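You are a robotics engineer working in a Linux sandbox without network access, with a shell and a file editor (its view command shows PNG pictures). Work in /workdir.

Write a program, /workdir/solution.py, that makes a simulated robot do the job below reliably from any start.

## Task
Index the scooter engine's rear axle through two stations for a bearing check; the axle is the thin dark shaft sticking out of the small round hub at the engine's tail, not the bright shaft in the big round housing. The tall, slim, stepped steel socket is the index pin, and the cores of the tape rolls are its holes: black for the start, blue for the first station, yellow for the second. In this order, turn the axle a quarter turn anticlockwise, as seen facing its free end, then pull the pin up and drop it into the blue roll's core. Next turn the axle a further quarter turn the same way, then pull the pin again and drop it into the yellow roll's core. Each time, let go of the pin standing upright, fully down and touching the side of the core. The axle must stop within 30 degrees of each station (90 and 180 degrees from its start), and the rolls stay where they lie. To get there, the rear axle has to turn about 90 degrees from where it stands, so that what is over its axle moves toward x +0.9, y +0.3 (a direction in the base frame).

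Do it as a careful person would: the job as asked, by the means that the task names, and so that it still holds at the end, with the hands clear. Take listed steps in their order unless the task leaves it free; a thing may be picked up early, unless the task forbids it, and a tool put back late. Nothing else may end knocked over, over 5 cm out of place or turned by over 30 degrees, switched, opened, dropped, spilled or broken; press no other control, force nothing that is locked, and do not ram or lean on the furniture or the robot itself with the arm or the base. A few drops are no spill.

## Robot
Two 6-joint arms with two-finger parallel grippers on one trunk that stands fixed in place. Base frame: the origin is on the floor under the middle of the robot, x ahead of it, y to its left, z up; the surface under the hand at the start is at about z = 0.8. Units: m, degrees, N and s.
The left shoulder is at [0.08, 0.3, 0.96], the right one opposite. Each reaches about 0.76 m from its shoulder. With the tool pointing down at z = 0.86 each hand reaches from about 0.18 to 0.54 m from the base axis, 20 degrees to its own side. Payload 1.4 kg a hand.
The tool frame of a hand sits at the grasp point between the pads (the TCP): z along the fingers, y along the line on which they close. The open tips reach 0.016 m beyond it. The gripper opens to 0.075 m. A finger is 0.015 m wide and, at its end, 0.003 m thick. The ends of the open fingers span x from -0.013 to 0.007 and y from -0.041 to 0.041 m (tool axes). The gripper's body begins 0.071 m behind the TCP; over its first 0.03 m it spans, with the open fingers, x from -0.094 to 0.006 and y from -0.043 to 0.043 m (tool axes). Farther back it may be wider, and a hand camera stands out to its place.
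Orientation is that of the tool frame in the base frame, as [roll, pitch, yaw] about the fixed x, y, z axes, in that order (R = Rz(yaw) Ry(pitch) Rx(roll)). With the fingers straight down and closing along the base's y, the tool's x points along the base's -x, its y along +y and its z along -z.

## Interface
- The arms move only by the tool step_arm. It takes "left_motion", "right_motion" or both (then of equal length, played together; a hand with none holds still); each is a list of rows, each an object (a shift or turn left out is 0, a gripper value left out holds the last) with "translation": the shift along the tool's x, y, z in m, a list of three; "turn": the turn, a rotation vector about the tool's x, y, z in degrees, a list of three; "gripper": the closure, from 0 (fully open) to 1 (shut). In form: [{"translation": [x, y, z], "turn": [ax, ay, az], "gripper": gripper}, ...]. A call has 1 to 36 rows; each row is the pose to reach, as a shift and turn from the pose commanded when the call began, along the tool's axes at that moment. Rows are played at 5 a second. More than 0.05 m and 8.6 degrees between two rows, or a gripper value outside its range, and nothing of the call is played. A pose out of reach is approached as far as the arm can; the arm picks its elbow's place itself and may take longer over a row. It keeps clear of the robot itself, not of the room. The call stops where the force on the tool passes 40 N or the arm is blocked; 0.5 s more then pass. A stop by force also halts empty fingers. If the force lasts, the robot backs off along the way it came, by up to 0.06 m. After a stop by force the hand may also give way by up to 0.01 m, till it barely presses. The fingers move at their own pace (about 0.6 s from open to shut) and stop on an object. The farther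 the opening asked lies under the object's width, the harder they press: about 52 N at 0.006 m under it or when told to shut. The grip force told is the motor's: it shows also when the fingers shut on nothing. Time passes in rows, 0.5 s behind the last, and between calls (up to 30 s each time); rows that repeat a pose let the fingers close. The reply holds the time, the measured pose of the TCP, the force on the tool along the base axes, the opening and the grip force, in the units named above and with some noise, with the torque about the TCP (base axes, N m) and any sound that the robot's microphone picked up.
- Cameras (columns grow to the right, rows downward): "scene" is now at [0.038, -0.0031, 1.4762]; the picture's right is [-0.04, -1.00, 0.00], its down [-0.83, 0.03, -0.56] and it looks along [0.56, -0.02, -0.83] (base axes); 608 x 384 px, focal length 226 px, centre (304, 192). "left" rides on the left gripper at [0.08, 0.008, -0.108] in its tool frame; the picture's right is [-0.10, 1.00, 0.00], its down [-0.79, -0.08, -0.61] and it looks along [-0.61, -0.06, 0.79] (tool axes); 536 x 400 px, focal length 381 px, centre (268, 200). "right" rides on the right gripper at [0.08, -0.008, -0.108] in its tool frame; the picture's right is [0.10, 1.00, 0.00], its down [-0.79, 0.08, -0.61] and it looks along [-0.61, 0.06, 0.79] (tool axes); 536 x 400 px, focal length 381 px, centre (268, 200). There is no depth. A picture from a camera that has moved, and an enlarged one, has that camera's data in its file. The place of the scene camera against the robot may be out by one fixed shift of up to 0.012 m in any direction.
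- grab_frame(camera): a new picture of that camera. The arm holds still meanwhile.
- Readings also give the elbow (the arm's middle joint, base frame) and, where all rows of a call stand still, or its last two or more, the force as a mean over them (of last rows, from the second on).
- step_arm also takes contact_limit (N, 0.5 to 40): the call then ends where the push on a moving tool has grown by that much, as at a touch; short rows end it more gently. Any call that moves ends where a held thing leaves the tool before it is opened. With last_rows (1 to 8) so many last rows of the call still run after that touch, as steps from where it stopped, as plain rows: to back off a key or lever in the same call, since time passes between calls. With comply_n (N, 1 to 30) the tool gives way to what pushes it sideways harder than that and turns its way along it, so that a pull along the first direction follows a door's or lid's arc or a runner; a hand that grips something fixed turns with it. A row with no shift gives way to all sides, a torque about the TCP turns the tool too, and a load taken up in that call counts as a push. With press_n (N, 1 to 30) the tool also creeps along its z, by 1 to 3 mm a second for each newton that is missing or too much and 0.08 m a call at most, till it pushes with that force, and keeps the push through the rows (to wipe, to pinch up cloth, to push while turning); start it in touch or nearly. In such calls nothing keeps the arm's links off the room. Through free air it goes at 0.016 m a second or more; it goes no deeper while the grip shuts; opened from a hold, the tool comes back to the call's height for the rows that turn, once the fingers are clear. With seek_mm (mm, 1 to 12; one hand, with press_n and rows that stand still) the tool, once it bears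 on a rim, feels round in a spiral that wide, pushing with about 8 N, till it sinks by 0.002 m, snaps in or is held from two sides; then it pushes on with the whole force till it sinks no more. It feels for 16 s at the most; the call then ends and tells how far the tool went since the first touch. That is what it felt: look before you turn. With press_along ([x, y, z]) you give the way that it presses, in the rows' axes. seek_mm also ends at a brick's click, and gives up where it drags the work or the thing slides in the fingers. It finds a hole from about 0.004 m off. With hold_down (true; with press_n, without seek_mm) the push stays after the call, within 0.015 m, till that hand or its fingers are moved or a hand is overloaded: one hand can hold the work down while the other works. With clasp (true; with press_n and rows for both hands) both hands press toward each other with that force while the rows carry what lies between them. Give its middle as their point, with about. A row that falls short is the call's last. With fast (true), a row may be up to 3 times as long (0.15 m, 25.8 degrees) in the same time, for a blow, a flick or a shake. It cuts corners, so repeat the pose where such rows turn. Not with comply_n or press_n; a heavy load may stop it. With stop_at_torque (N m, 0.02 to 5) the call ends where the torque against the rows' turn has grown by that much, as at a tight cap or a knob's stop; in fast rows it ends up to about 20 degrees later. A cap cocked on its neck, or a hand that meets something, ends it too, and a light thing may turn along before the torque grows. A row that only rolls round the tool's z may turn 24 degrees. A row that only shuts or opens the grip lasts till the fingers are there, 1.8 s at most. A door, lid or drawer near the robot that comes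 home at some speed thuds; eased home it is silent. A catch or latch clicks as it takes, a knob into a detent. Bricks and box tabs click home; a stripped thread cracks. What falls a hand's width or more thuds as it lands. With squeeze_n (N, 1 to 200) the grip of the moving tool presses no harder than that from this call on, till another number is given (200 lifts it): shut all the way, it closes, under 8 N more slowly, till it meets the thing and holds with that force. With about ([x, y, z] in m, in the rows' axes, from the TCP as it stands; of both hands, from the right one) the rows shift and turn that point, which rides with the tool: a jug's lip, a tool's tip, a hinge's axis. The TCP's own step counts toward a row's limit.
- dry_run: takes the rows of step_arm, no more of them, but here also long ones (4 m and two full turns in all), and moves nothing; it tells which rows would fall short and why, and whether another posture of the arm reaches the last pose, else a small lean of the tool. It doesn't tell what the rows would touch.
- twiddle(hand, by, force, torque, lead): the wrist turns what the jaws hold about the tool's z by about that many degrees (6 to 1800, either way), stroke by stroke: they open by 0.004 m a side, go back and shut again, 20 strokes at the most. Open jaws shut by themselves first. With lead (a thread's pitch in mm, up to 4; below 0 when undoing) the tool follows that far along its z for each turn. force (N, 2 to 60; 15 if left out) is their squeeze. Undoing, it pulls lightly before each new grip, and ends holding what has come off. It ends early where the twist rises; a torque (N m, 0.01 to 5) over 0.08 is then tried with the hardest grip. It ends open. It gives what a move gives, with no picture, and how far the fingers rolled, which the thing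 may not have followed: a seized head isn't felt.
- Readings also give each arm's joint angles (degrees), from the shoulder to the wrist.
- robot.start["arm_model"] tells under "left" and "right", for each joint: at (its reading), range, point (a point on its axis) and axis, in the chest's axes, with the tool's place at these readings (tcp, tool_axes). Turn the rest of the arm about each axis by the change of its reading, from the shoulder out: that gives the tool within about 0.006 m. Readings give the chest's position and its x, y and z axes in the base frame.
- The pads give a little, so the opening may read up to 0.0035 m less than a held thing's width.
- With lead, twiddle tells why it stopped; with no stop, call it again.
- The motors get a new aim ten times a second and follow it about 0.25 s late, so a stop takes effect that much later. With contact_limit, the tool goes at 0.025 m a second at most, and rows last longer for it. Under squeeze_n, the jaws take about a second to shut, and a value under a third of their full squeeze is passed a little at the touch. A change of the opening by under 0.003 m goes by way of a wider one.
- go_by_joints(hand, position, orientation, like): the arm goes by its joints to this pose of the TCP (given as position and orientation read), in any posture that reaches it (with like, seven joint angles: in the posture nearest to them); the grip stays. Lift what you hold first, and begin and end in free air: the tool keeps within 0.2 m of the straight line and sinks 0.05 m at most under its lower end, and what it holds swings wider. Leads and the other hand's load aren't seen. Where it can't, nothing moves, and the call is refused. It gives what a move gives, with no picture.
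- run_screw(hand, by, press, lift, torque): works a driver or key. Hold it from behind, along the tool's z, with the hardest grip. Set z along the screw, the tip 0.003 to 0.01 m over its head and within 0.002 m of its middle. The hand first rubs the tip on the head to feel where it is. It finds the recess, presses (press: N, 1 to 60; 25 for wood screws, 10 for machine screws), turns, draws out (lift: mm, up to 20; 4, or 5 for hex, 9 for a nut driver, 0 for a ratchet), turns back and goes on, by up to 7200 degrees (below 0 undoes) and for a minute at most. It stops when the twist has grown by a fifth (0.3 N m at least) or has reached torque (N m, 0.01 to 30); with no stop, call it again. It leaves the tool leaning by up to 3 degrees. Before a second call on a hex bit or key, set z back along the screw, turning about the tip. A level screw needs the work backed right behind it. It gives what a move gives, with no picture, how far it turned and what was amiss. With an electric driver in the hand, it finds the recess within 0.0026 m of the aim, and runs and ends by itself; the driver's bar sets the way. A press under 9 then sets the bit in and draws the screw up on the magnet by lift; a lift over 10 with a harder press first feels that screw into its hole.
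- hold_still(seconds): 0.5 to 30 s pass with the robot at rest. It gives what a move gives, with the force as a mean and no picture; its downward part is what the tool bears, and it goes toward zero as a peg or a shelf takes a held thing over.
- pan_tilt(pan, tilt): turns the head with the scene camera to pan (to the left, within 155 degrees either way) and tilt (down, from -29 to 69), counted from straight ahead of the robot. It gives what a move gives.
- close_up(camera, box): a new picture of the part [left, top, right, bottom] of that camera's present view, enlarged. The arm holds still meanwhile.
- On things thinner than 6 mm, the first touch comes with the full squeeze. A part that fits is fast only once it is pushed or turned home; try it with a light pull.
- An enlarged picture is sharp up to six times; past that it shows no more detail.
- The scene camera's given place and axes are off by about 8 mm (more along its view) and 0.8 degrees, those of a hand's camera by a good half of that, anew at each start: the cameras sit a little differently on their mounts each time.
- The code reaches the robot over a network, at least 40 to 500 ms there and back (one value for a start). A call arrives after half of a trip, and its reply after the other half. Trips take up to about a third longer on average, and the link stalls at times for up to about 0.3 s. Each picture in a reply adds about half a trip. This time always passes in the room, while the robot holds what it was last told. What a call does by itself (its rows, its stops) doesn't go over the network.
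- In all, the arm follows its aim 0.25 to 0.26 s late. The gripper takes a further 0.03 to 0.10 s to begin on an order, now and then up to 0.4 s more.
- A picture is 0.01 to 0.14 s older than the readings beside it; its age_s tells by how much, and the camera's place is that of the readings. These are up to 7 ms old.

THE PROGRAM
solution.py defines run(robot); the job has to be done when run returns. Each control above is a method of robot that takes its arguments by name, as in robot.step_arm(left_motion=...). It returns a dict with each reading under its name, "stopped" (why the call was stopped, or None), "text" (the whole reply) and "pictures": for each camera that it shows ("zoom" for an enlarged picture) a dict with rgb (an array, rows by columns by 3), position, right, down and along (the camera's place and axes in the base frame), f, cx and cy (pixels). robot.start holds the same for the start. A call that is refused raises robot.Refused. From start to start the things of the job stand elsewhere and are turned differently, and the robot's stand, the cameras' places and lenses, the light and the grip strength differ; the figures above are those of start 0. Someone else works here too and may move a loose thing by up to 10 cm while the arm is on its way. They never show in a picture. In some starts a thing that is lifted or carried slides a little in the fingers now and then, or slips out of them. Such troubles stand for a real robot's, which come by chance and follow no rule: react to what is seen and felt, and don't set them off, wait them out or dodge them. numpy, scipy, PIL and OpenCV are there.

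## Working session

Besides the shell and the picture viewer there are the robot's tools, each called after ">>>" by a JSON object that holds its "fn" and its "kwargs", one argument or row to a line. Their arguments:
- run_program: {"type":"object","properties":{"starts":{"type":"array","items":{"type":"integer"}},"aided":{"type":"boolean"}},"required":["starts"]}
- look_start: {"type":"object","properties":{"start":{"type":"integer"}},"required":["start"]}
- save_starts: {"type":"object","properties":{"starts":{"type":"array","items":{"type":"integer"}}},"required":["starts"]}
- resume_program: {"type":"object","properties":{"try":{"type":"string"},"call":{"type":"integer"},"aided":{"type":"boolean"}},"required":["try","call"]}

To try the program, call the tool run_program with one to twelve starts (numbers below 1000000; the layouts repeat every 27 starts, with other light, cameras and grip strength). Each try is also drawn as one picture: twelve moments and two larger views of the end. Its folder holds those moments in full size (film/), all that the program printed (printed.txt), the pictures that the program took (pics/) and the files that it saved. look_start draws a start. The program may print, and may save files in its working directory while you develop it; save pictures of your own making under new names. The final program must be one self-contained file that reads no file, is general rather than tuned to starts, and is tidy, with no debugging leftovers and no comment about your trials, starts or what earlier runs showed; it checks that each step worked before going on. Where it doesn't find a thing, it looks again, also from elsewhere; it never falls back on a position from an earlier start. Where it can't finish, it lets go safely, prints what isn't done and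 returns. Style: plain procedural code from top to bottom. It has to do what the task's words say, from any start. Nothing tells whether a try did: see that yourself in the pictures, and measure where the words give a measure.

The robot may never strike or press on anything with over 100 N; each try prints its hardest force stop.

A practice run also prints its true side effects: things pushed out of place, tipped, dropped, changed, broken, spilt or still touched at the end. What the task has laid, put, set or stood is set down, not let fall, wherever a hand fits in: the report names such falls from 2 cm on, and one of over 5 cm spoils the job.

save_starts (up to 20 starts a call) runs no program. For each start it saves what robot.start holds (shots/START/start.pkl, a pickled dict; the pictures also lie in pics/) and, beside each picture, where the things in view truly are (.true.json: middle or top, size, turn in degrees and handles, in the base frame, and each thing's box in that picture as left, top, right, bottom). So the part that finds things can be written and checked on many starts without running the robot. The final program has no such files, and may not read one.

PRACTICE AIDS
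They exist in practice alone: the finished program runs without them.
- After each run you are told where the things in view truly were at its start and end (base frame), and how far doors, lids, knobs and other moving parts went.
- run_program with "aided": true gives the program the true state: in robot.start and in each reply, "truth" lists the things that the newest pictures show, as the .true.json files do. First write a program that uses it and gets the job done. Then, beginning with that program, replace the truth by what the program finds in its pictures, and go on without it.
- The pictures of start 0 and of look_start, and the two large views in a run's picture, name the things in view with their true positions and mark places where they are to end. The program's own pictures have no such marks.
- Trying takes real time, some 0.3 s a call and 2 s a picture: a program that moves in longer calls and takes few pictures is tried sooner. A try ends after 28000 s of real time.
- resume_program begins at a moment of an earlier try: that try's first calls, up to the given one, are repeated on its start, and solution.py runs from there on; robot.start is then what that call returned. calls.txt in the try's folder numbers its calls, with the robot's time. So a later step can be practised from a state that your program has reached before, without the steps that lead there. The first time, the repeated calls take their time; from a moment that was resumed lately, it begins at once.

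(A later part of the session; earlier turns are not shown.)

```bash
cd /workdir && ls && wc -l src/*.py && cat build.sh && cat src/10_base.py src/70_fallen.py src/75_rescue.py src/90_run.py
```

```text
bak
body.py
body_drop.py
body_full.py
body_pin.py
body_resume.py
body_topple.py
build.sh
dbg.py
dev.py
head.py
kin.py
lg.sh
lg2.sh
lib0.py
main.py
mont.py
my
pics
plan.py
runs
shots
solution.py
src
start0
t1.py
t10.py
t11.py
t12.py
t13.py
t14.py
t15.py
t16.py
t17.py
t18.py
t19.py
t2.py
t20.py
t21.py
t22.py
t23.py
t24.py
t25.py
t26.py
t27.py
t28.py
t29.py
t3.py
t30.py
t31.py
t32.py
t33.py
t34.py
t35.py
t36.py
t37.py
t38.py
t39.py
t4.py
t40.py
t41.py
t5.py
t6.py
t7.py
t8.py
t9.py
tab.py
vis0.py
   89 src/10_base.py
  156 src/20_fit.py
  111 src/30_arm.py
   65 src/35_travel.py
   71 src/40_cam.py
  104 src/45_head.py
   46 src/50_hub.py
  111 src/55_axle.py
   63 src/60_pin.py
  257 src/65_move.py
  107 src/70_fallen.py
  101 src/75_rescue.py
   48 src/90_run.py
 1329 total
#!/bin/bash
cd /workdir; cat src/*.py dbg.py head.py body.py > solution.py
"""Index a scooter engine's rear axle through two stations, moving the index pin from roll to roll.

The arms are soft and their readings are a few millimetres and degrees off, so the head camera only
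says roughly where things are. Each hand then fits a 3-D outline of the thing to its own camera's
picture and moves relative to that. Units: metres, degrees, seconds.
"""
from types import SimpleNamespace

import cv2
import numpy as np
from scipy import ndimage
from scipy.optimize import least_squares
from scipy.spatial.transform import Rotation

ATTEMPTS = 5
CHANCE = np.random.default_rng(0)
UP = np.array([0.0, 0.0, 1.0])
BENCH = 0.8
GREY, WARM, TINT = (1 / 3, 1 / 3, 1 / 3), (1.3, 0, -0.6), (1.6, 0, -1.6)

# The robot.
SIDE = {"left": 1, "right": -1}
UPPER_ARM, FOREARM, ELBOW_OFFSET, WRIST, TOOL_LENGTH, TOOL_OFFSET = 0.264, 0.245, 0.06, 0.074, 0.1663, 0.044
ELBOW_STRAIGHT = np.degrees(np.arctan2(ELBOW_OFFSET, FOREARM))
JOINT_LOW = np.array([-145, -85, ELBOW_STRAIGHT + 6, -86, 5, -115])
JOINT_HIGH = np.array([145, 115, 172, 86, 175, 115])
DEAD_BAND = np.array([0.2, 0.55, 0.4, 0.4, 0.2, 0.2])
FOLDED, TUCKED, PARKED, BETWEEN_HANDS = (-8, 95, 80, 90, 0), (-30, 118, 80, 90, 0), -30, 0.39
OPENING, NARROW, FINGERTIP, PAD, SAFE_HEIGHT = 0.075, 0.039, 0.0157, 0.01, 0.118
HEAD_VIEWS = ((0, 48), (-25, 45), (25, 45), (0, 62), (0, 35))
FINGER_OUTLINE = np.array([[-24.2, 0, -8.0], [-5.6, 0, 15.4], [5.2, 0, 15.7],
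                           [8.2, 1.1, 12.0], [8.2, 5.9, -14.2], [8.2, 16.4, -39.2]]) / 1000

# The engine's tail: rings on the hub's face as (radius, +1 if brighter outside), and the axle.
HUB_RINGS = ((0.0282, 1), (0.0318, -1), (0.0473, 1), (0.0505, -1))
HUB_RADIUS, HUB_DEPTH = 0.054, 0.025
AXLE_LENGTH, AXLE_RADIUS, AXLE_DIMPLE, AXLE_HEIGHT = 0.0315, 0.008, 0.0027, 0.109
AXLE_TOP_MOVES = np.array([0.9, 0.3, 0.0])
STROKE, AXLE_TOLERANCE = 30, 10
SPLINES, SPLINE_END, SPLINE_RADII = 18, 0.007, (0.0088, 0.0091, 0.0094)

# The tape rolls. For each: its log colour against the bench, and a mix of colours in which it is dark.
ROLL_RADIUS, ROLL_HEIGHT, CORE_OUTSIDE, CORE_INSIDE = 0.031, 0.019, 0.02055, 0.0172
TAPE_COLOUR = {"black": (-0.49, -0.35, -0.15), "blue": (-0.38, -0.05, 0.55), "yellow": (0.43, 0.46, -0.07)}
TAPE_MIX = {"black": (1.2, 0, -0.4), "blue": (1.2, 0, -0.4), "yellow": (0, -0.5, 1.2)}

# The pin, and the rings round it as (height, radius): its groove, its step and the edge of its top.
PIN_LENGTH, PIN_RADIUS, PIN_STEP, PIN_NECK, PIN_RIM, PIN_BORE = 0.08, 0.0121, 0.0526, 0.01065, 0.0101, 0.0085
PIN_RINGS = ((0.0152, PIN_RADIUS), (0.0166, PIN_RADIUS), (PIN_STEP, PIN_RADIUS), (0.0533, PIN_NECK), (PIN_LENGTH, 0.0103))
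PIN_GRIP, CARRY_HEIGHT, CORE_PLAY = 0.036, 0.038, CORE_INSIDE - PIN_RADIUS


class Trouble(Exception):
    """A step cannot be finished."""


# ---------------------------------------------------------------------------------- geometry

def unit(vector):
    return np.asarray(vector, float) / np.linalg.norm(vector, axis=-1, keepdims=True)


def turned(vector):
    """Rotation matrix of a rotation vector in degrees."""
    return Rotation.from_rotvec(vector, degrees=True).as_matrix()


def turn_between(first, second):
    """Rotation vector in degrees that takes the axes first to the axes second."""
    return Rotation.from_matrix(second @ first.T).as_rotvec(degrees=True)


def across(axis):
    """Two unit vectors that are square to the axis and to each other."""
    first = unit(np.cross(axis, UP if abs(axis[2]) < 0.8 else [1.0, 0, 0]))
    return first, np.cross(axis, first)


def leaned(axis, lean):
    """The axis, leaned sideways by two small angles in radians."""
    first, second = across(axis)
    return unit(axis + lean[0] * first + lean[1] * second)


def flat(vector, axis=UP):
    """The part of a vector that is square to the axis."""
    return vector - (vector @ axis) * axis


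# ---------------------------------------------------------------------------------- seeing a dropped pin
# Its edges are bright or dark as the light falls, so only their directions count.

def line_directions(pic, blur, rolls):
    """The direction of a picture's lines, but for those of the rolls, as complex numbers of twice that angle."""
    down, right = np.gradient(np.stack([channel(pic, weights) for weights in np.eye(3)], -1), axis=(0, 1))
    real, imaginary, energy = (cv2.GaussianBlur(each.sum(-1), (0, 0), blur)
                               for each in (down ** 2 - right ** 2, -2 * right * down, down ** 2 + right ** 2))
    scale = energy + cv2.GaussianBlur(energy, (0, 0), 2 * blur + 2) + 2 * np.median(energy)
    for top in rolls:
        for depth, radius in ((0, ROLL_RADIUS), (0, CORE_OUTSIDE), (0, CORE_INSIDE), (ROLL_HEIGHT, ROLL_RADIUS)):
            at = project(pic, arc(pic, top - depth * UP, UP, radius, 1, 0, 90 if depth else 180, 60, GREY)[:, 0])
            cv2.polylines(scale, [at.astype(np.int32)], False, 1e6, 4)
    return np.pad(((real + 1j * imaginary) / scale)[1:-1, 1:-1], 1)


def pin_lines():
    """Short lines on a pin along z that is seen from x: their middles, their weighted spans, and which end must face the camera."""
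    lines = []
    for angle in (-90, -50, -17, 17, 50, 90):
        out, span = turned(angle * UP)[:, 0], 0.006 if abs(angle) == 90 else 0.0012
        lines += [[*(height * UP + (PIN_RADIUS if height < PIN_STEP else PIN_NECK) * out), *(span * UP), 0]
                  for height in (0.004, 0.011, 0.021, 0.028, 0.035, 0.042, 0.049, 0.058, 0.064, 0.07, 0.076)]
    for height, radius, middle, end in ((0, PIN_RADIUS, 0, 0), (0.016, PIN_RADIUS, 0, 0), (0.053, 0.0117, 0, 0), (PIN_LENGTH, PIN_RIM, 0, 0),
                                        (0, PIN_RADIUS, 180, -1), (0, 0.006, 0, -1), (0, 0.006, 180, -1),
                                        (PIN_LENGTH, PIN_RIM, 180, 1), (PIN_LENGTH, PIN_BORE, 0, 1), (PIN_LENGTH, PIN_BORE, 180, 1)):
        for axes in turned((middle + np.linspace(-60, 60, 7))[:, None] * UP):
            lines.append([*(height * UP + radius * axes[:, 0]), *((0.2 if end else 0.6) * radius * axes[:, 1]), end])
    lines = np.array(lines)
    return lines[:, :3] - PIN_LENGTH / 2 * UP, lines[:, 3:6], lines[:, 6]


def pin_scores(pic, field, middles, axes):
    """How well the pin shows in each of many poses: both its lengthwise lines and its rings have to."""
    points, spans, ends = pin_lines()
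    sight = pic["position"] - middles
    side = unit(np.cross(axes, sight))
    frames = np.stack([np.cross(side, axes), side, axes], 1)
    at, ahead = (project(pic, middles[:, None] + each @ frames) for each in (points, points + 0.01 * spans))
    along = (ahead - at) @ [1, 1j]
    length = np.abs(along) * np.linalg.norm(sight, axis=1, keepdims=True) / (0.01 * pic["f"])
    length *= (ends == 0) | (ends * (sight * axes).sum(1, keepdims=True) > PIN_LENGTH / 2)
    u, v = np.clip(at, 0, np.array(field.shape[::-1]) - 1).astype(int).transpose(2, 0, 1)
    evidence = (field[v, u] * along.conj() / along).real * length
    lengthwise = spans[:, 2] > 0
    return np.minimum(*(evidence[:, part].sum(1) / (length[:, part].sum(1) + doubt) for part, doubt in ((lengthwise, 0.06), (~lengthwise, 0.1))))


def on_bench(pic, middles, axes):
    """The middles of pins, moved along the line of sight till the pins touch the bench."""
    height = PIN_LENGTH / 2 * np.abs(axes[:, 2:]) + PIN_RADIUS * np.linalg.norm(axes[:, :2], axis=1, keepdims=True)
    sight = middles - pic["position"]
    return pic["position"] + sight * (BENCH + height - pic["position"][2]) / sight[:, 2:]


def fit_loose(pic, middles, axes, rolls=(), rests=False):
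    """The pin's score, middle and axis: the best of a crowd of guesses, of which the better ones are varied ever more finely."""
    pixels = pic["f"] / np.linalg.norm(middles[0] - pic["position"])
    for size in np.geomspace(0.002, 0.0004, 10):
        field = line_directions(pic, max(size * pixels, 0.7), rolls)
        if rests:
            middles = on_bench(pic, middles, axes)
        scores = np.concatenate([pin_scores(pic, field, middles[k:k + 2000], axes[k:k + 2000]) for k in range(0, len(axes), 2000)])
        best = np.argsort(-scores)[:max(len(axes) // 40, 40)]
        score, middle, axis = scores[best[0]], middles[best[0]], axes[best[0]]
        best = np.repeat(best, 20 if len(best) > 40 else 40)
        along_sight = CHANCE.normal(0, 2 * size, (len(best), 1)) * unit(middle - pic["position"])
        middles = CHANCE.normal(middles[best] + along_sight, 0.6 * size)
        axes = unit(CHANCE.normal(axes[best], 25 * size))
    return score, middle, axis


def spot_pin(bot, view, rolls):
    """The pin's foot and axis as the head camera sees them, at a roll or where the bench has changed; or None."""
    places = bench_places(PIN_RADIUS)
    places = places[(np.abs(places[:, 1]) < BETWEEN_HANDS) & in_view(view, places) & in_view(bot.first_view, places)]
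    around = places[:, None] + ring(np.zeros(3), UP, 0.01, 1, 8, GREY)[:, 0]
    change = colours(view, around) - colours(bot.first_view, around)
    change = np.linalg.norm(change - np.median(change, axis=(0, 1)), axis=-1).mean(1)
    fits = []
    for place in best_places(places, change, 5) + rolls:
        axes = CHANCE.normal(size=(60000, 3))
        axes[:, 2] = np.abs(axes[:, 2]) * CHANCE.choice([0, 1, 1, 30], len(axes))
        middles = place + CHANCE.uniform(-0.04, 0.04, axes.shape)
        fits.append(fit_loose(enlarged(bot, "scene", view, place, 0.08), middles, unit(axes), rolls, rests=True))
        DBG('spot pin', mm(place), change[np.linalg.norm(places - place, axis=1).argmin()], fits[-1][0], mm(fits[-1][1]), fits[-1][2])
    score, middle, axis = max(fits, key=lambda found: found[0])
    return (middle - PIN_LENGTH / 2 * axis, axis) if score > 0.12 else None


def see_loose(bot, hand, foot, axis, spread):
    """The foot and axis of a dropped pin that is about here, as the hand sees them.

    One picture shows distance and lean poorly, so the smaller the spread, the less of the change in them is believed.
    """
    middle = foot + PIN_LENGTH / 2 * axis
    for spread in spread + np.array([0, 0.006, 0.012]):
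        pic = hand_picture(bot, hand, middle, PIN_LENGTH / 2 + 3 * spread)
        score, seen, seen_axis = fit_loose(pic, CHANCE.normal(middle, spread, (40000, 3)), unit(CHANCE.normal(axis, 0.08, (40000, 3))))
        DBG('loose', score, mm(seen), seen_axis, mm(seen - middle))
        if score > 0.12 and seen_axis @ axis > 0.95:
            sight, doubt = unit(seen - pic["position"]), max(1 - spread / 0.013, 0)
            axis = unit(seen_axis + doubt * (axis - seen_axis))
            return seen + doubt * ((middle - seen) @ sight) * sight - PIN_LENGTH / 2 * axis, axis
    raise Trouble("the hand did not find the dropped pin")


# ---------------------------------------------------------------------------------- standing a fallen pin up
# A plan has the hand, the tool's azimuth and tilt, the pin's lean toward that azimuth, the place of the pads
# (height on the pin, aside), and the azimuth and lean with which the pin is set down again.

def pads_at(point, azimuth, tilt):
    axes = pointing_down(azimuth, tilt)
    return point - PAD * axes[:, 2], axes


def from_rolls(points, rolls):
    """How far each point is from the side of the nearest roll, seen from above."""
    return np.linalg.norm(points[:, None, :2] - np.array(rolls)[:, :2], axis=-1).min(1) - ROLL_RADIUS


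def lean_of(axis, near):
    """A pin's azimuth, within 90 degrees of near, and its lean toward that azimuth."""
    half_turns, off = divmod(np.degrees(np.arctan2(axis[1], axis[0])) - near + 90, 180)
    return near + off - 90, np.degrees(np.arccos(axis[2])) * (-1) ** half_turns


def righting(plan, start, end, count):
    """The tool's poses that turn the lifted pin, just over the rolls, while the pads go from over start to over end."""
    poses = []
    for point, azimuth, lean in zip(*(np.linspace(*ends, count) for ends in
                                      ((start, end), (plan.azimuth, plan.end_azimuth), (plan.lean, plan.end_lean)))):
        height = 0.035 + plan.height * np.cos(np.radians(lean)) + PIN_RADIUS * abs(np.sin(np.radians(lean)))
        poses.append(pads_at(np.r_[point[:2], BENCH + height], azimuth, plan.tilt + plan.lean - lean))
    return poses


def finger_room(point, azimuth, rolls):
    """How far the fingers can keep from the rolls as they go round this point, and how far aside they must be for that."""
    along, sideways, _ = turned(azimuth * UP).T
    fingers = point + grid(along, [-0.012, 0, 0.012], sideways, [-NARROW / 2 - 0.004, NARROW / 2 + 0.004])
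    if point[2] > BENCH + 2 * ROLL_HEIGHT:
        return 0.01, np.zeros(3)
    return max(((min(from_rolls(fingers + aside * sideways, rolls).min(), 0.01), aside * sideways) for aside in (0, 0.005, -0.005)),
               key=lambda each: each[0])


def plan_righting(bot, foot, axis, end, rolls):
    """The plan with most room. A pin that cannot be stood up as it lies is first laid across the arm's way."""
    plans = []
    for hand in bot.free_hands:
        out = azimuth_of(hand, foot)
        for near in (out - 60, out + 60):
            azimuth, lean = lean_of(axis, near)
            ways = [(tilt, 0.066, turn, 0, 1.0) for tilt in range(-32, 41, 8) for turn in range(-120, 121, 15) if abs(tilt + lean) < 61]
            ways += [(0, height, turn, lean, 0.25) for height in np.arange(0.008, 0.073, 0.008) for turn in (-90, 90)]
            for tilt, height, turn, end_lean, worth in ways:
                point = foot + height * axis
                clear, aside = finger_room(point, azimuth, rolls)
                plan = SimpleNamespace(hand=hand, azimuth=azimuth, tilt=tilt, lean=lean, height=height, aside=aside,
                                       end_azimuth=out + turn, end_lean=end_lean)
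                plan.room = min(room(hand, [pads_at(point, azimuth, tilt)] + righting(plan, point, end, 5)), 4500 * clear)
                plans.append((worth * plan.room, plan))
    return max(plans, key=lambda each: each[0])[1]


def stand_up(bot, foot, axis, rolls):
    """Take up a pin that lies or leans, turn it and set it down on the bench beside where it was."""
    places = foot + PIN_LENGTH / 2 * axis + ring(np.zeros(3), UP, 0.05, 1, 24, GREY)[:, 0]
    end = places[np.argmax(np.minimum(from_rolls(places, rolls), 0.05) - 0.2 * np.abs(places[:, 0] - np.mean(rolls, axis=0)[0]))]
    plan = plan_righting(bot, foot, axis, end, rolls)
    DBG('plan', plan, mm(end))
    if plan.room < 5:
        raise Trouble("the pin has fallen where no hand can take it")
    hand, shift = plan.hand, end - foot - plan.height * axis
    calibrate(bot, hand)
    reach_out(bot, hand, pads_at(foot + plan.height * axis + 0.08 * UP, plan.azimuth, 0))
    for spread, rise in ((0.013, 0.035), (0.005, 0.0)):
        foot, axis = see_loose(bot, hand, foot, axis, spread)
        point = foot + plan.height * axis + plan.aside
        grip = pads_at(point + rise * UP, lean_of(axis, plan.azimuth)[0], plan.tilt)
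        set_fingers(bot, hand, NARROW, NARROW)
        if not settle(bot, hand, grip, 0.002, 2) or np.linalg.norm(grip[0] - measured(bot, hand)[0]) > 0.008:
            raise Trouble("the hand met something at the fallen pin")
        st(bot, hand, 'near'); hand_picture(bot, hand)
    close_on_pin(bot, hand)
    way = righting(plan, point, point + shift, 40)
    play(bot, hand, straight(bot.aim[hand], way[0], 0.008) + way[1:])
    st(bot, hand, 'righted')
    lower_till_touch(bot, hand)
    let_go(bot, hand, NARROW if plan.end_lean else OPENING)
    withdraw(bot, hand)


def find_pin(bot):
    """Look for the pin and stand it up if it has fallen over. Returns the colour of its roll, if it is in one, and the place."""
    for _ in range(4):
        rolls = {colour: look_for(bot, f"the {colour} roll", spot_roll, colour) for colour in TAPE_COLOUR}
        foot, axis = look_for(bot, "the pin", spot_pin, list(rolls.values()))
        DBG('found', mm(foot), axis, mm(list(rolls.values()))); st(bot, 'left', 'found')
        if axis[2] > 0.92:
            top = flat(foot + PIN_LENGTH / 2 * axis) + (BENCH + ROLL_HEIGHT) * UP
            colour = min(rolls, key=lambda name: np.linalg.norm(rolls[name] - top))
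            return (colour, rolls[colour]) if np.linalg.norm(rolls[colour] - top) < 0.012 else (None, top)
        stand_up(bot, foot, axis, list(rolls.values()))
    raise Trouble("the pin does not stay upright")


# ---------------------------------------------------------------------------------- the job

def set_up(robot):
    """What the program keeps track of."""
    bot = SimpleNamespace(robot=robot, reading=robot.start, free_hands=list(SIDE), axle_turn=0.0, pin_roll="black", move=None, first_view=None)
    bot.first_pose = {hand: measured(bot, hand) for hand in SIDE}
    bot.aim = dict(bot.first_pose)
    bot.slack = {hand: np.zeros(6) for hand in SIDE}
    bot.camera_shift = {hand: np.zeros(3) for hand in SIDE}
    bot.camera_quality = {hand: 0.0 for hand in SIDE}
    bot.way_back = {hand: [] for hand in SIDE}
    bot.hold = {hand: None for hand in SIDE}
    return bot


def clear_hands(bot):
    """Set down what is held, let go, and park both arms."""
    for hand in SIDE:
        if PIN_NECK < finger_gap(bot, hand) < NARROW - 0.005:
            if bot.hold[hand] is not None:
                put_back(bot, bot.move)
            let_go(bot, hand)
        bot.hold[hand] = None
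        withdraw(bot, hand)


def run(robot):
    bot = set_up(robot)
    steps = [("turning the axle to the first station", turn_axle, 90), ("moving the pin to the blue roll", move_pin, "blue"),
             ("turning the axle to the second station", turn_axle, 180), ("moving the pin to the yellow roll", move_pin, "yellow")]
    failures = 0
    while True:
        try:
            clear_hands(bot)
            if not steps or failures >= ATTEMPTS:
                break
            _, step, goal = steps[0]
            step(bot, goal)
            steps, failures = steps[1:], 0
        except (Trouble, robot.Refused) as trouble:
            print(f"Trouble: {trouble}")
            LOG('TROUBLE', trouble)
            failures += 1
            if failures > ATTEMPTS + 2:
                break
    print("Not done: " + ", ".join(name for name, _, _ in steps) if steps else "Done.")
```

```bash
cd /workdir && cat src/20_fit.py src/30_arm.py src/35_travel.py src/40_cam.py
```

```text
# ---------------------------------------------------------------------------------- fitting outlines
# An outline is an array of edge samples. Each has its place, its direction, the way to its bright
# side, and the mix of colours in which that side is the bright one.

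def project(pic, points):
    offset = points - pic["position"]
    depth = offset @ pic["along"]
    return np.stack([pic["cx"] + pic["f"] * (offset @ pic["right"]) / depth,
                     pic["cy"] + pic["f"] * (offset @ pic["down"]) / depth], -1)


def in_view(pic, points):
    at = project(pic, points)
    return ((at > 2) & (at < np.array(pic["rgb"].shape[1::-1]) - 2)).all(1)


def edges(points, directions, bright, mix):
    return np.stack(np.broadcast_arrays(points, directions, bright, mix), 1)


def ring(centre, axis, radius, sign, count, mix):
    first, second = across(axis)
    angle = np.arange(count)[:, None] * 2 * np.pi / count
    out = np.cos(angle) * first + np.sin(angle) * second
    return edges(centre + radius * out, np.cross(axis, out), sign * out, mix)


def arc(pic, centre, axis, radius, sign, middle, half, count, mix):
    """Part of a ring, reaching half degrees either way from its middle; 0 is the side toward the camera."""
    near = unit(flat(pic["position"] - centre, axis))
    angle = np.radians(middle + np.linspace(-half, half, count))[:, None]
    out = np.cos(angle) * near + np.sin(angle) * np.cross(axis, near)
    return edges(centre + radius * out, np.cross(axis, out), sign * out, mix)


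def segment(start, end, bright, count, mix):
    return edges(start + (np.arange(count)[:, None] + 0.5) / count * (end - start), unit(end - start), bright, mix)


def sides(pic, centre, axis, radius, low, high, count, mix):
    """The two straight edges of a dark cylinder as the camera sees them."""
    sight = flat(pic["position"] - centre, axis)
    share = radius / np.linalg.norm(sight)
    parts = []
    for side in (-1, 1):
        out = share * unit(sight) + side * np.sqrt(1 - share ** 2) * np.cross(axis, unit(sight))
        parts.append(segment(centre + radius * out + low * axis, centre + radius * out + high * axis, out, count, mix))
    return np.concatenate(parts)


def shifted(outline, shift):
    """An outline moved by a shift, or copies of it moved by each of several."""
    return outline + shift[..., None, None, :] * [[1], [0], [0], [0]]


def in_picture(pic, outline):
    """The pixels of an outline, and its normals toward the bright side."""
    points, direction, bright, _ = np.moveaxis(outline, -2, 0)
    at = project(pic, points)
    along = project(pic, points + 1e-4 * direction) - at
    normal = along[..., ::-1] * [1, -1] / np.linalg.norm(along, axis=-1, keepdims=True)
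    return at, normal * np.sign((normal * (project(pic, points + 1e-4 * bright) - at)).sum(-1, keepdims=True))


def channel(pic, mix):
    """A mix of the colours on a log scale, so that edges count alike in any light."""
    if "log" not in pic:
        pic["log"] = np.log(cv2.GaussianBlur(pic["rgb"].astype(np.float32), (0, 0), 0.8) + 12)
    return pic["log"] @ np.float32(mix)


def by_colour(outline):
    """Each mix of colours that an outline needs, with the samples that show in it."""
    return [(tuple(mix), (outline[:, 3] == mix).all(1)) for mix in np.unique(outline[:, 3], axis=0)]


def sample(image, at):
    return ndimage.map_coordinates(image, [at[..., 1] - 0.5, at[..., 0] - 0.5], order=1, mode="nearest")


def edge_directions(pic, mix, blur):
    """The gradient to the right and down, cut to about unit length at clear edges and to nothing at the border."""
    if (mix, blur) not in pic:
        down, right = np.gradient(cv2.GaussianBlur(channel(pic, mix), (0, 0), blur))
        size = np.hypot(right, down) + 0.03
        pic[mix, blur] = [np.pad((each / size)[1:-1, 1:-1], 1) for each in (right, down)]
    return pic[mix, blur]


def sweep(pic, outline, shifts, blur=0.6):
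    """How well an outline lies on the picture's edges at each of many shifts."""
    scores = np.zeros(len(shifts))
    for mix, part in by_colour(outline):
        at, normal = in_picture(pic, shifted(outline[part], shifts))
        right, down = edge_directions(pic, mix, blur)
        scores += (sample(right, at) * normal[..., 0] + sample(down, at) * normal[..., 1]).sum(1)
    return scores / len(outline)


def search(pic, outline, spread, depths=(0.0,), blur=1.2):
    """Slide an outline over the picture by up to spread pixels; return the best score and its shift."""
    size = 2 * spread + 1
    layers = [(*(np.pad(each, size) for each in edge_directions(pic, mix, blur)), part) for mix, part in by_colour(outline)]
    middle = outline[:, 0].mean(0)
    best_score, best_shift = -1.0, np.zeros(3)
    for depth in depths:
        shift = depth * unit(middle - pic["position"])
        at, normal = in_picture(pic, shifted(outline, shift))
        votes = np.zeros((size, size), np.float32)
        for right, down, part in layers:
            for (u, v), (nu, nv) in zip(np.floor(at[part]).astype(int) + size - spread, normal[part]):
                if 0 <= u <= right.shape[1] - size and 0 <= v <= right.shape[0] - size:
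                    votes += nu * right[v:v + size, u:u + size] + nv * down[v:v + size, u:u + size]
        v, u = np.unravel_index(votes.argmax(), votes.shape)
        if votes[v, u] / len(at) > best_score:
            pixel = (middle + shift - pic["position"]) @ pic["along"] / pic["f"]
            best_score = votes[v, u] / len(at)
            best_shift = shift + pixel * ((u - spread) * pic["right"] + (v - spread) * pic["down"])
    return best_score, best_shift


def snap(pic, outline, reach):
    """For each sample the steepest rising edge within reach pixels, its normal, and whether there is one."""
    at, normal = in_picture(pic, outline)
    steps = np.arange(-reach - 0.5, reach + 0.6, 0.25)
    profile = np.zeros((len(at), len(steps)))
    for mix, part in by_colour(outline):
        profile[part] = sample(channel(pic, mix), at[part, None] + steps[:, None] * normal[part, None])
    slope = profile[:, 4:] - profile[:, :-4]
    peak = slope.argmax(1)
    inner = np.clip(peak, 2, slope.shape[1] - 3)
    low, top, high = (slope[np.arange(len(at)), inner + k] for k in (-2, 0, 2))
    fine = 0.25 * np.clip((high - low) / np.maximum(2 * top - low - high, 1e-6), -1, 1)
    found = in_view(pic, outline[:, 0]) & (peak == inner) & (top > 0.03)
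    return at + (steps[2:-2][inner] + fine)[:, None] * normal, normal, found


def fit(pic, model, loose, reaches=(4, 2.5, 2)):
    """Fit the parameters of model(x), which start at 0 and may stray by about loose, to the edges.

    Returns them with the share of the outline that lies on an edge.
    """
    loose = np.array(loose, float)
    x = np.zeros(len(loose))
    for reach in reaches:
        edge, normal, found = snap(pic, model(x * loose), reach)

        def misfit(x):
            off = ((project(pic, model(x * loose)[:, 0]) - edge) * normal).sum(1)[found] / (0.25 * reach)
            return np.r_[np.sign(off) * np.sqrt(np.log1p(off ** 2)), 0.5 * x]

        result = least_squares(misfit, x, ftol=1e-4)
        x = result.x
    return x * loose, (np.abs(result.fun[:found.sum()]) < 1.3).sum() / len(found)


# ---------------------------------------------------------------------------------- the arms
# A pose is (place, axes) of a tool. Joint angles are six numbers, from the shoulder to the wrist.

def shoulder(hand):
    return np.array([0.06, 0.3 * SIDE[hand], 0.9602])


def links(hand, q):
    """The shoulder, elbow and two wrist points, the last wrist joint's axis, and the tool's pose."""
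    side = SIDE[hand]
    axes = turned([0, 0, -side * q[0]])
    points = [shoulder(hand) + 0.02 * axes[:, 0]]
    for angle, link in zip(q[1:4], ([0, 0, UPPER_ARM], [-ELBOW_OFFSET, 0, FOREARM], [0, 0, WRIST])):
        axes = axes @ turned([0, angle, 0])
        points.append(points[-1] + axes @ link)
    tool = axes @ turned([-side * (q[4] - 90), 0, 0]) @ turned([0, 0, -side * q[5]])
    return points, -axes[:, 0], (points[-1] + tool @ [TOOL_OFFSET, 0, TOOL_LENGTH], tool)


def pose_of(hand, q):
    return links(hand, q)[2]


def joints_for(hand, pose):
    """The joint angles of a pose with the elbow up. Beyond reach, those of the arm at full stretch."""
    place, axes = pose
    side = SIDE[hand]
    reach = place - axes @ [TOOL_OFFSET, 0, TOOL_LENGTH] - shoulder(hand)
    out = unit(flat(reach))
    hinge = np.cross(UP, out)
    last = unit(flat(axes[:, 2], hinge))
    wrist = reach - 0.02 * out - WRIST * last
    forearm = np.hypot(FOREARM, ELBOW_OFFSET)
    stretch = (wrist @ wrist - UPPER_ARM ** 2 - forearm ** 2) / (2 * UPPER_ARM * forearm)
    bend = max(np.arccos(np.clip(stretch, -1, 1)), np.radians(JOINT_LOW[2] - ELBOW_STRAIGHT))
    lift = np.arctan2(wrist @ out, wrist[2]) - np.arctan2(forearm * np.sin(bend), UPPER_ARM + forearm * np.cos(bend))
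    elbow = bend + np.radians(ELBOW_STRAIGHT)
    pitch = (np.arctan2(last @ out, last[2]) - lift - elbow + np.pi) % (2 * np.pi) - np.pi
    unrolled = np.cross(hinge, last)
    roll = np.arctan2(axes[:, 0] @ np.cross(axes[:, 2], unrolled), axes[:, 0] @ unrolled)
    return np.degrees([-side * np.arctan2(out[1], out[0]), lift, elbow, pitch,
                       np.pi / 2 + side * np.arcsin(axes[:, 2] @ hinge), -side * roll])


def measured(bot, hand):
    axes = Rotation.from_euler("xyz", bot.reading[hand + "_orientation"], degrees=True).as_matrix()
    return np.array(bot.reading[hand + "_position"], float), axes


def finger_gap(bot, hand):
    return bot.reading[hand + "_finger_gap"]


def play(bot, hand, poses, closures=None, **options):
    """Move through poses, one a row. Returns False if the arm was stopped or fell short."""
    for first in range(0, len(poses), 36):
        place, axes = bot.aim[hand]
        rows = [{"translation": (axes.T @ (to - place)).tolist(), "turn": (axes.T @ turn_between(axes, to_axes)).tolist()}
                for to, to_axes in poses[first:first + 36]]
        for row, closure in zip(rows, [] if closures is None else closures[first:]):
            row["gripper"] = float(closure)
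        bot.reading = bot.robot.step_arm(**{hand + "_motion": rows}, **options)
        for change in np.diff([joints_for(hand, pose) for pose in [bot.aim[hand]] + poses[first:first + 36]], axis=0):
            bot.slack[hand] = np.clip(bot.slack[hand] + change, -DEAD_BAND, DEAD_BAND)
        if bot.reading["stopped"] or "out of reach" in bot.reading["text"]:
            LOG('STOP', bot.reading["stopped"], [l for l in bot.reading["text"].split("\n") if 'reach' in l])
            bot.aim[hand], bot.slack[hand] = measured(bot, hand), np.zeros(6)
            return False
        bot.aim[hand] = poses[first + len(rows) - 1]
    return True


def straight(start, end, step=0.02, turn=5.0):
    """Poses on the straight line from start to end."""
    shift, swing = end[0] - start[0], turn_between(start[1], end[1])
    count = int(max(np.linalg.norm(shift) / step, np.linalg.norm(swing) / turn)) + 1
    return [(start[0] + shift * share, turned(swing * share) @ start[1]) for share in np.arange(1, count + 1) / count]


def set_fingers(bot, hand, *gaps, **options):
    """Bring the fingers to each of these openings in turn."""
    return play(bot, hand, [bot.aim[hand]] * len(gaps), [1 - gap / OPENING for gap in gaps], **options)


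def nudge(bot, hand, target, step=0.01):
    """One move toward a target reading. Each joint that has to move is led across its friction."""
    now = joints_for(hand, measured(bot, hand))
    wanted = joints_for(hand, target) - now
    across_friction = 0.85 * (np.sign(wanted) * DEAD_BAND - bot.slack[hand]) * (np.abs(wanted) > 0.06)
    lead = np.clip(joints_for(hand, bot.aim[hand]) - now + across_friction, -4 * DEAD_BAND, 4 * DEAD_BAND)
    ok = play(bot, hand, straight(bot.aim[hand], pose_of(hand, np.clip(now + wanted + lead, JOINT_LOW, JOINT_HIGH)), step))
    LOG('        nudge', wanted.round(2), 'lead', lead.round(2), 'left', (now + wanted - joints_for(hand, measured(bot, hand))).round(2), mm(target[0] - measured(bot, hand)[0]))
    return ok


def settle(bot, hand, target, tolerance=0.001, tries=6, step=0.01):
    """Bring the reading to the target pose. Returns False if the arm was stopped."""
    for _ in range(tries):
        place, axes = measured(bot, hand)
        if np.linalg.norm(target[0] - place) < tolerance and np.linalg.norm(turn_between(axes, target[1])) < 700 * tolerance:
            break
        if not nudge(bot, hand, target, step):
            return False
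    return True


def slacken(bot, hand):
    """Aim at where the tool is, so that the arm stops pushing."""
    return play(bot, hand, straight(bot.aim[hand], measured(bot, hand)))


def pointing_down(azimuth, tilt):
    """Tool axes with the fingers down and tilted outward, for an arm that points to this azimuth."""
    return turned(azimuth * UP) @ turned([0, 180 - tilt, 0])


def azimuth_of(hand, point):
    out = point - shoulder(hand)
    return np.degrees(np.arctan2(out[1], out[0]))


def room(hand, poses):
    """How much room the joints have at these poses, and the arm over the bench; in degrees of the elbow."""
    angles = np.array([joints_for(hand, pose) for pose in poses])
    short = max(np.linalg.norm(pose_of(hand, q)[0] - pose[0]) for q, pose in zip(angles, poses))
    height = min(point[2] for q in angles for point in links(hand, q)[0]) - BENCH
    to_stops = np.minimum(angles - JOINT_LOW, JOINT_HIGH - angles) * [1, 1, 1, 2, 2, 3]
    return min(to_stops.min(), 700 * (height - 0.045)) - 1000 * short


def by_joints(hand, start, end):
    """Poses on the way that turns all joints evenly from start to end."""
    first, last = joints_for(hand, start), joints_for(hand, end)
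    for count in range(2, 200):
        poses = [pose_of(hand, q) for q in np.linspace(first, last, count)]
        if all(len(straight(one, other, 0.035, 7)) == 1 for one, other in zip(poses, poses[1:])):
            break
    return poses[1:]


def drawn_in(hand, pose, posture):
    """The arm in this posture, in the upright plane that it has at the pose."""
    return pose_of(hand, np.r_[joints_for(hand, pose)[0], posture])


def travel(bot, hand, *poses):
    """Go through free air, past these poses."""
    way = [row for start, end in zip((bot.aim[hand],) + poses, poses) for row in by_joints(hand, start, end)]
    if not play(bot, hand, way):
        raise Trouble(f"the {hand} arm was stopped on its way")


def park(bot, hand):
    """Tuck an arm away, clear of the other arm and of the head camera's view."""
    now, parked = bot.aim[hand], pose_of(hand, np.r_[PARKED, TUCKED])
    if np.linalg.norm(now[0] - parked[0]) > 0.02:
        travel(bot, hand, drawn_in(hand, now, FOLDED), drawn_in(hand, now, TUCKED), parked)


def reach_out(bot, hand, pose):
    travel(bot, hand, drawn_in(hand, pose, TUCKED), drawn_in(hand, pose, FOLDED), pose)


def withdraw(bot, hand):
    """Take a hand out of its work by the way noted for it, lift it over the pin's height, open it and park the arm."""
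    while bot.way_back[hand]:
        play(bot, hand, straight(bot.aim[hand], bot.way_back[hand].pop(0)))
    place, axes = bot.aim[hand]
    rise = BENCH + SAFE_HEIGHT - place[2]
    if rise > 0:
        play(bot, hand, straight((place, axes), (place + rise * (UP - 0.35 * unit(flat(place - shoulder(hand)))), axes)))
    if finger_gap(bot, hand) < OPENING - 0.004:
        set_fingers(bot, hand, OPENING, OPENING)
    park(bot, hand)


# ---------------------------------------------------------------------------------- the hand cameras

def hand_picture(bot, hand, around=None, radius=0.0):
    """A picture of a hand camera, with its place corrected; enlarged to a ball of space if one is given."""
    if around is None:
        pic = dict(bot.robot.grab_frame(camera=hand)["pictures"][hand])
    else:
        pic = enlarged(bot, hand, hand_view(bot, hand), around, radius)
    pic["position"] = pic["position"] - measured(bot, hand)[1] @ bot.camera_shift[hand]
    return pic


def hand_view(bot, hand):
    """Where a hand camera is now, without taking a picture."""
    first = bot.robot.start["pictures"][hand]
    (place, axes), (first_place, first_axes) = measured(bot, hand), bot.first_pose[hand]
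    swing = axes @ first_axes.T
    return dict(first, position=place + swing @ (first["position"] - first_place) - axes @ bot.camera_shift[hand],
                **{name: swing @ first[name] for name in ("right", "down", "along")})


def enlarged(bot, camera, view, around, radius):
    """A close-up that just holds a ball of space, or several balls."""
    size, around = np.array(view["rgb"].shape[1::-1]), np.reshape(around, (-1, 3))
    margin = (np.multiply(radius, view["f"]) / ((around - view["position"]) @ view["along"]))[:, None]
    low, high = (project(view, around) - margin).min(0), (project(view, around) + margin).max(0)
    half = np.clip(((high - low) / size).max(), 1 / 6, 1) * size / 2
    middle = np.clip((low + high) / 2, half, size - half)
    box = np.r_[middle - half, middle + half].round().astype(int).tolist()
    return dict(bot.robot.close_up(camera=camera, box=box)["pictures"]["zoom"])


def finger_outline(pose, gap):
    place, axes = pose
    parts = []
    for side in (-1, 1):
        corners = place + ((FINGER_OUTLINE + [0, gap / 2, 0]) * [1, side, 1]) @ axes.T
        outward = side * axes[:, 1]
        for k, (bright, count) in enumerate(((-outward, 12), (-outward, 4), (axes[:, 2], 2), (outward, 10), (outward, 10))):
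            parts.append(segment(corners[k], corners[k + 1], bright, count, WARM))
    return np.concatenate(parts)


def fit_fingers(pic, pose):
    """How far the open fingers appear from where they should (tool axes), and how well they fit."""
    place, axes = pose
    _, shift = search(pic, finger_outline(pose, OPENING), 30, np.arange(-0.02, 0.0201, 0.002))
    x, quality = fit(pic, lambda x: finger_outline((place + shift + x[:3], turned(x[3:]) @ axes), OPENING),
                     [0.005] * 3 + [0.3] * 3)
    return axes.T @ (shift + x[:3]), quality


def calibrate(bot, hand):
    """Find how a hand camera sits on its mount, from where its own open fingers appear."""
    over_bench = -25 * SIDE[hand]
    for tilt in (None, 0, -10, 10):
        if bot.camera_quality[hand] > 0.8:
            return
        if tilt is None:
            pic, pose = bot.robot.start["pictures"][hand], bot.first_pose[hand]
        else:
            place = shoulder(hand) + turned(over_bench * UP) @ [0.27 + 0.003 * tilt, 0, 0]
            reach_out(bot, hand, (place, pointing_down(over_bench, tilt)))
            pic, pose = bot.robot.grab_frame(camera=hand)["pictures"][hand], measured(bot, hand)
            park(bot, hand)
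        shift, quality = fit_fingers(pic, pose)
        DBG('calib', hand, tilt, mm(shift), quality)
        if quality > bot.camera_quality[hand]:
            bot.camera_shift[hand], bot.camera_quality[hand] = shift, quality
```

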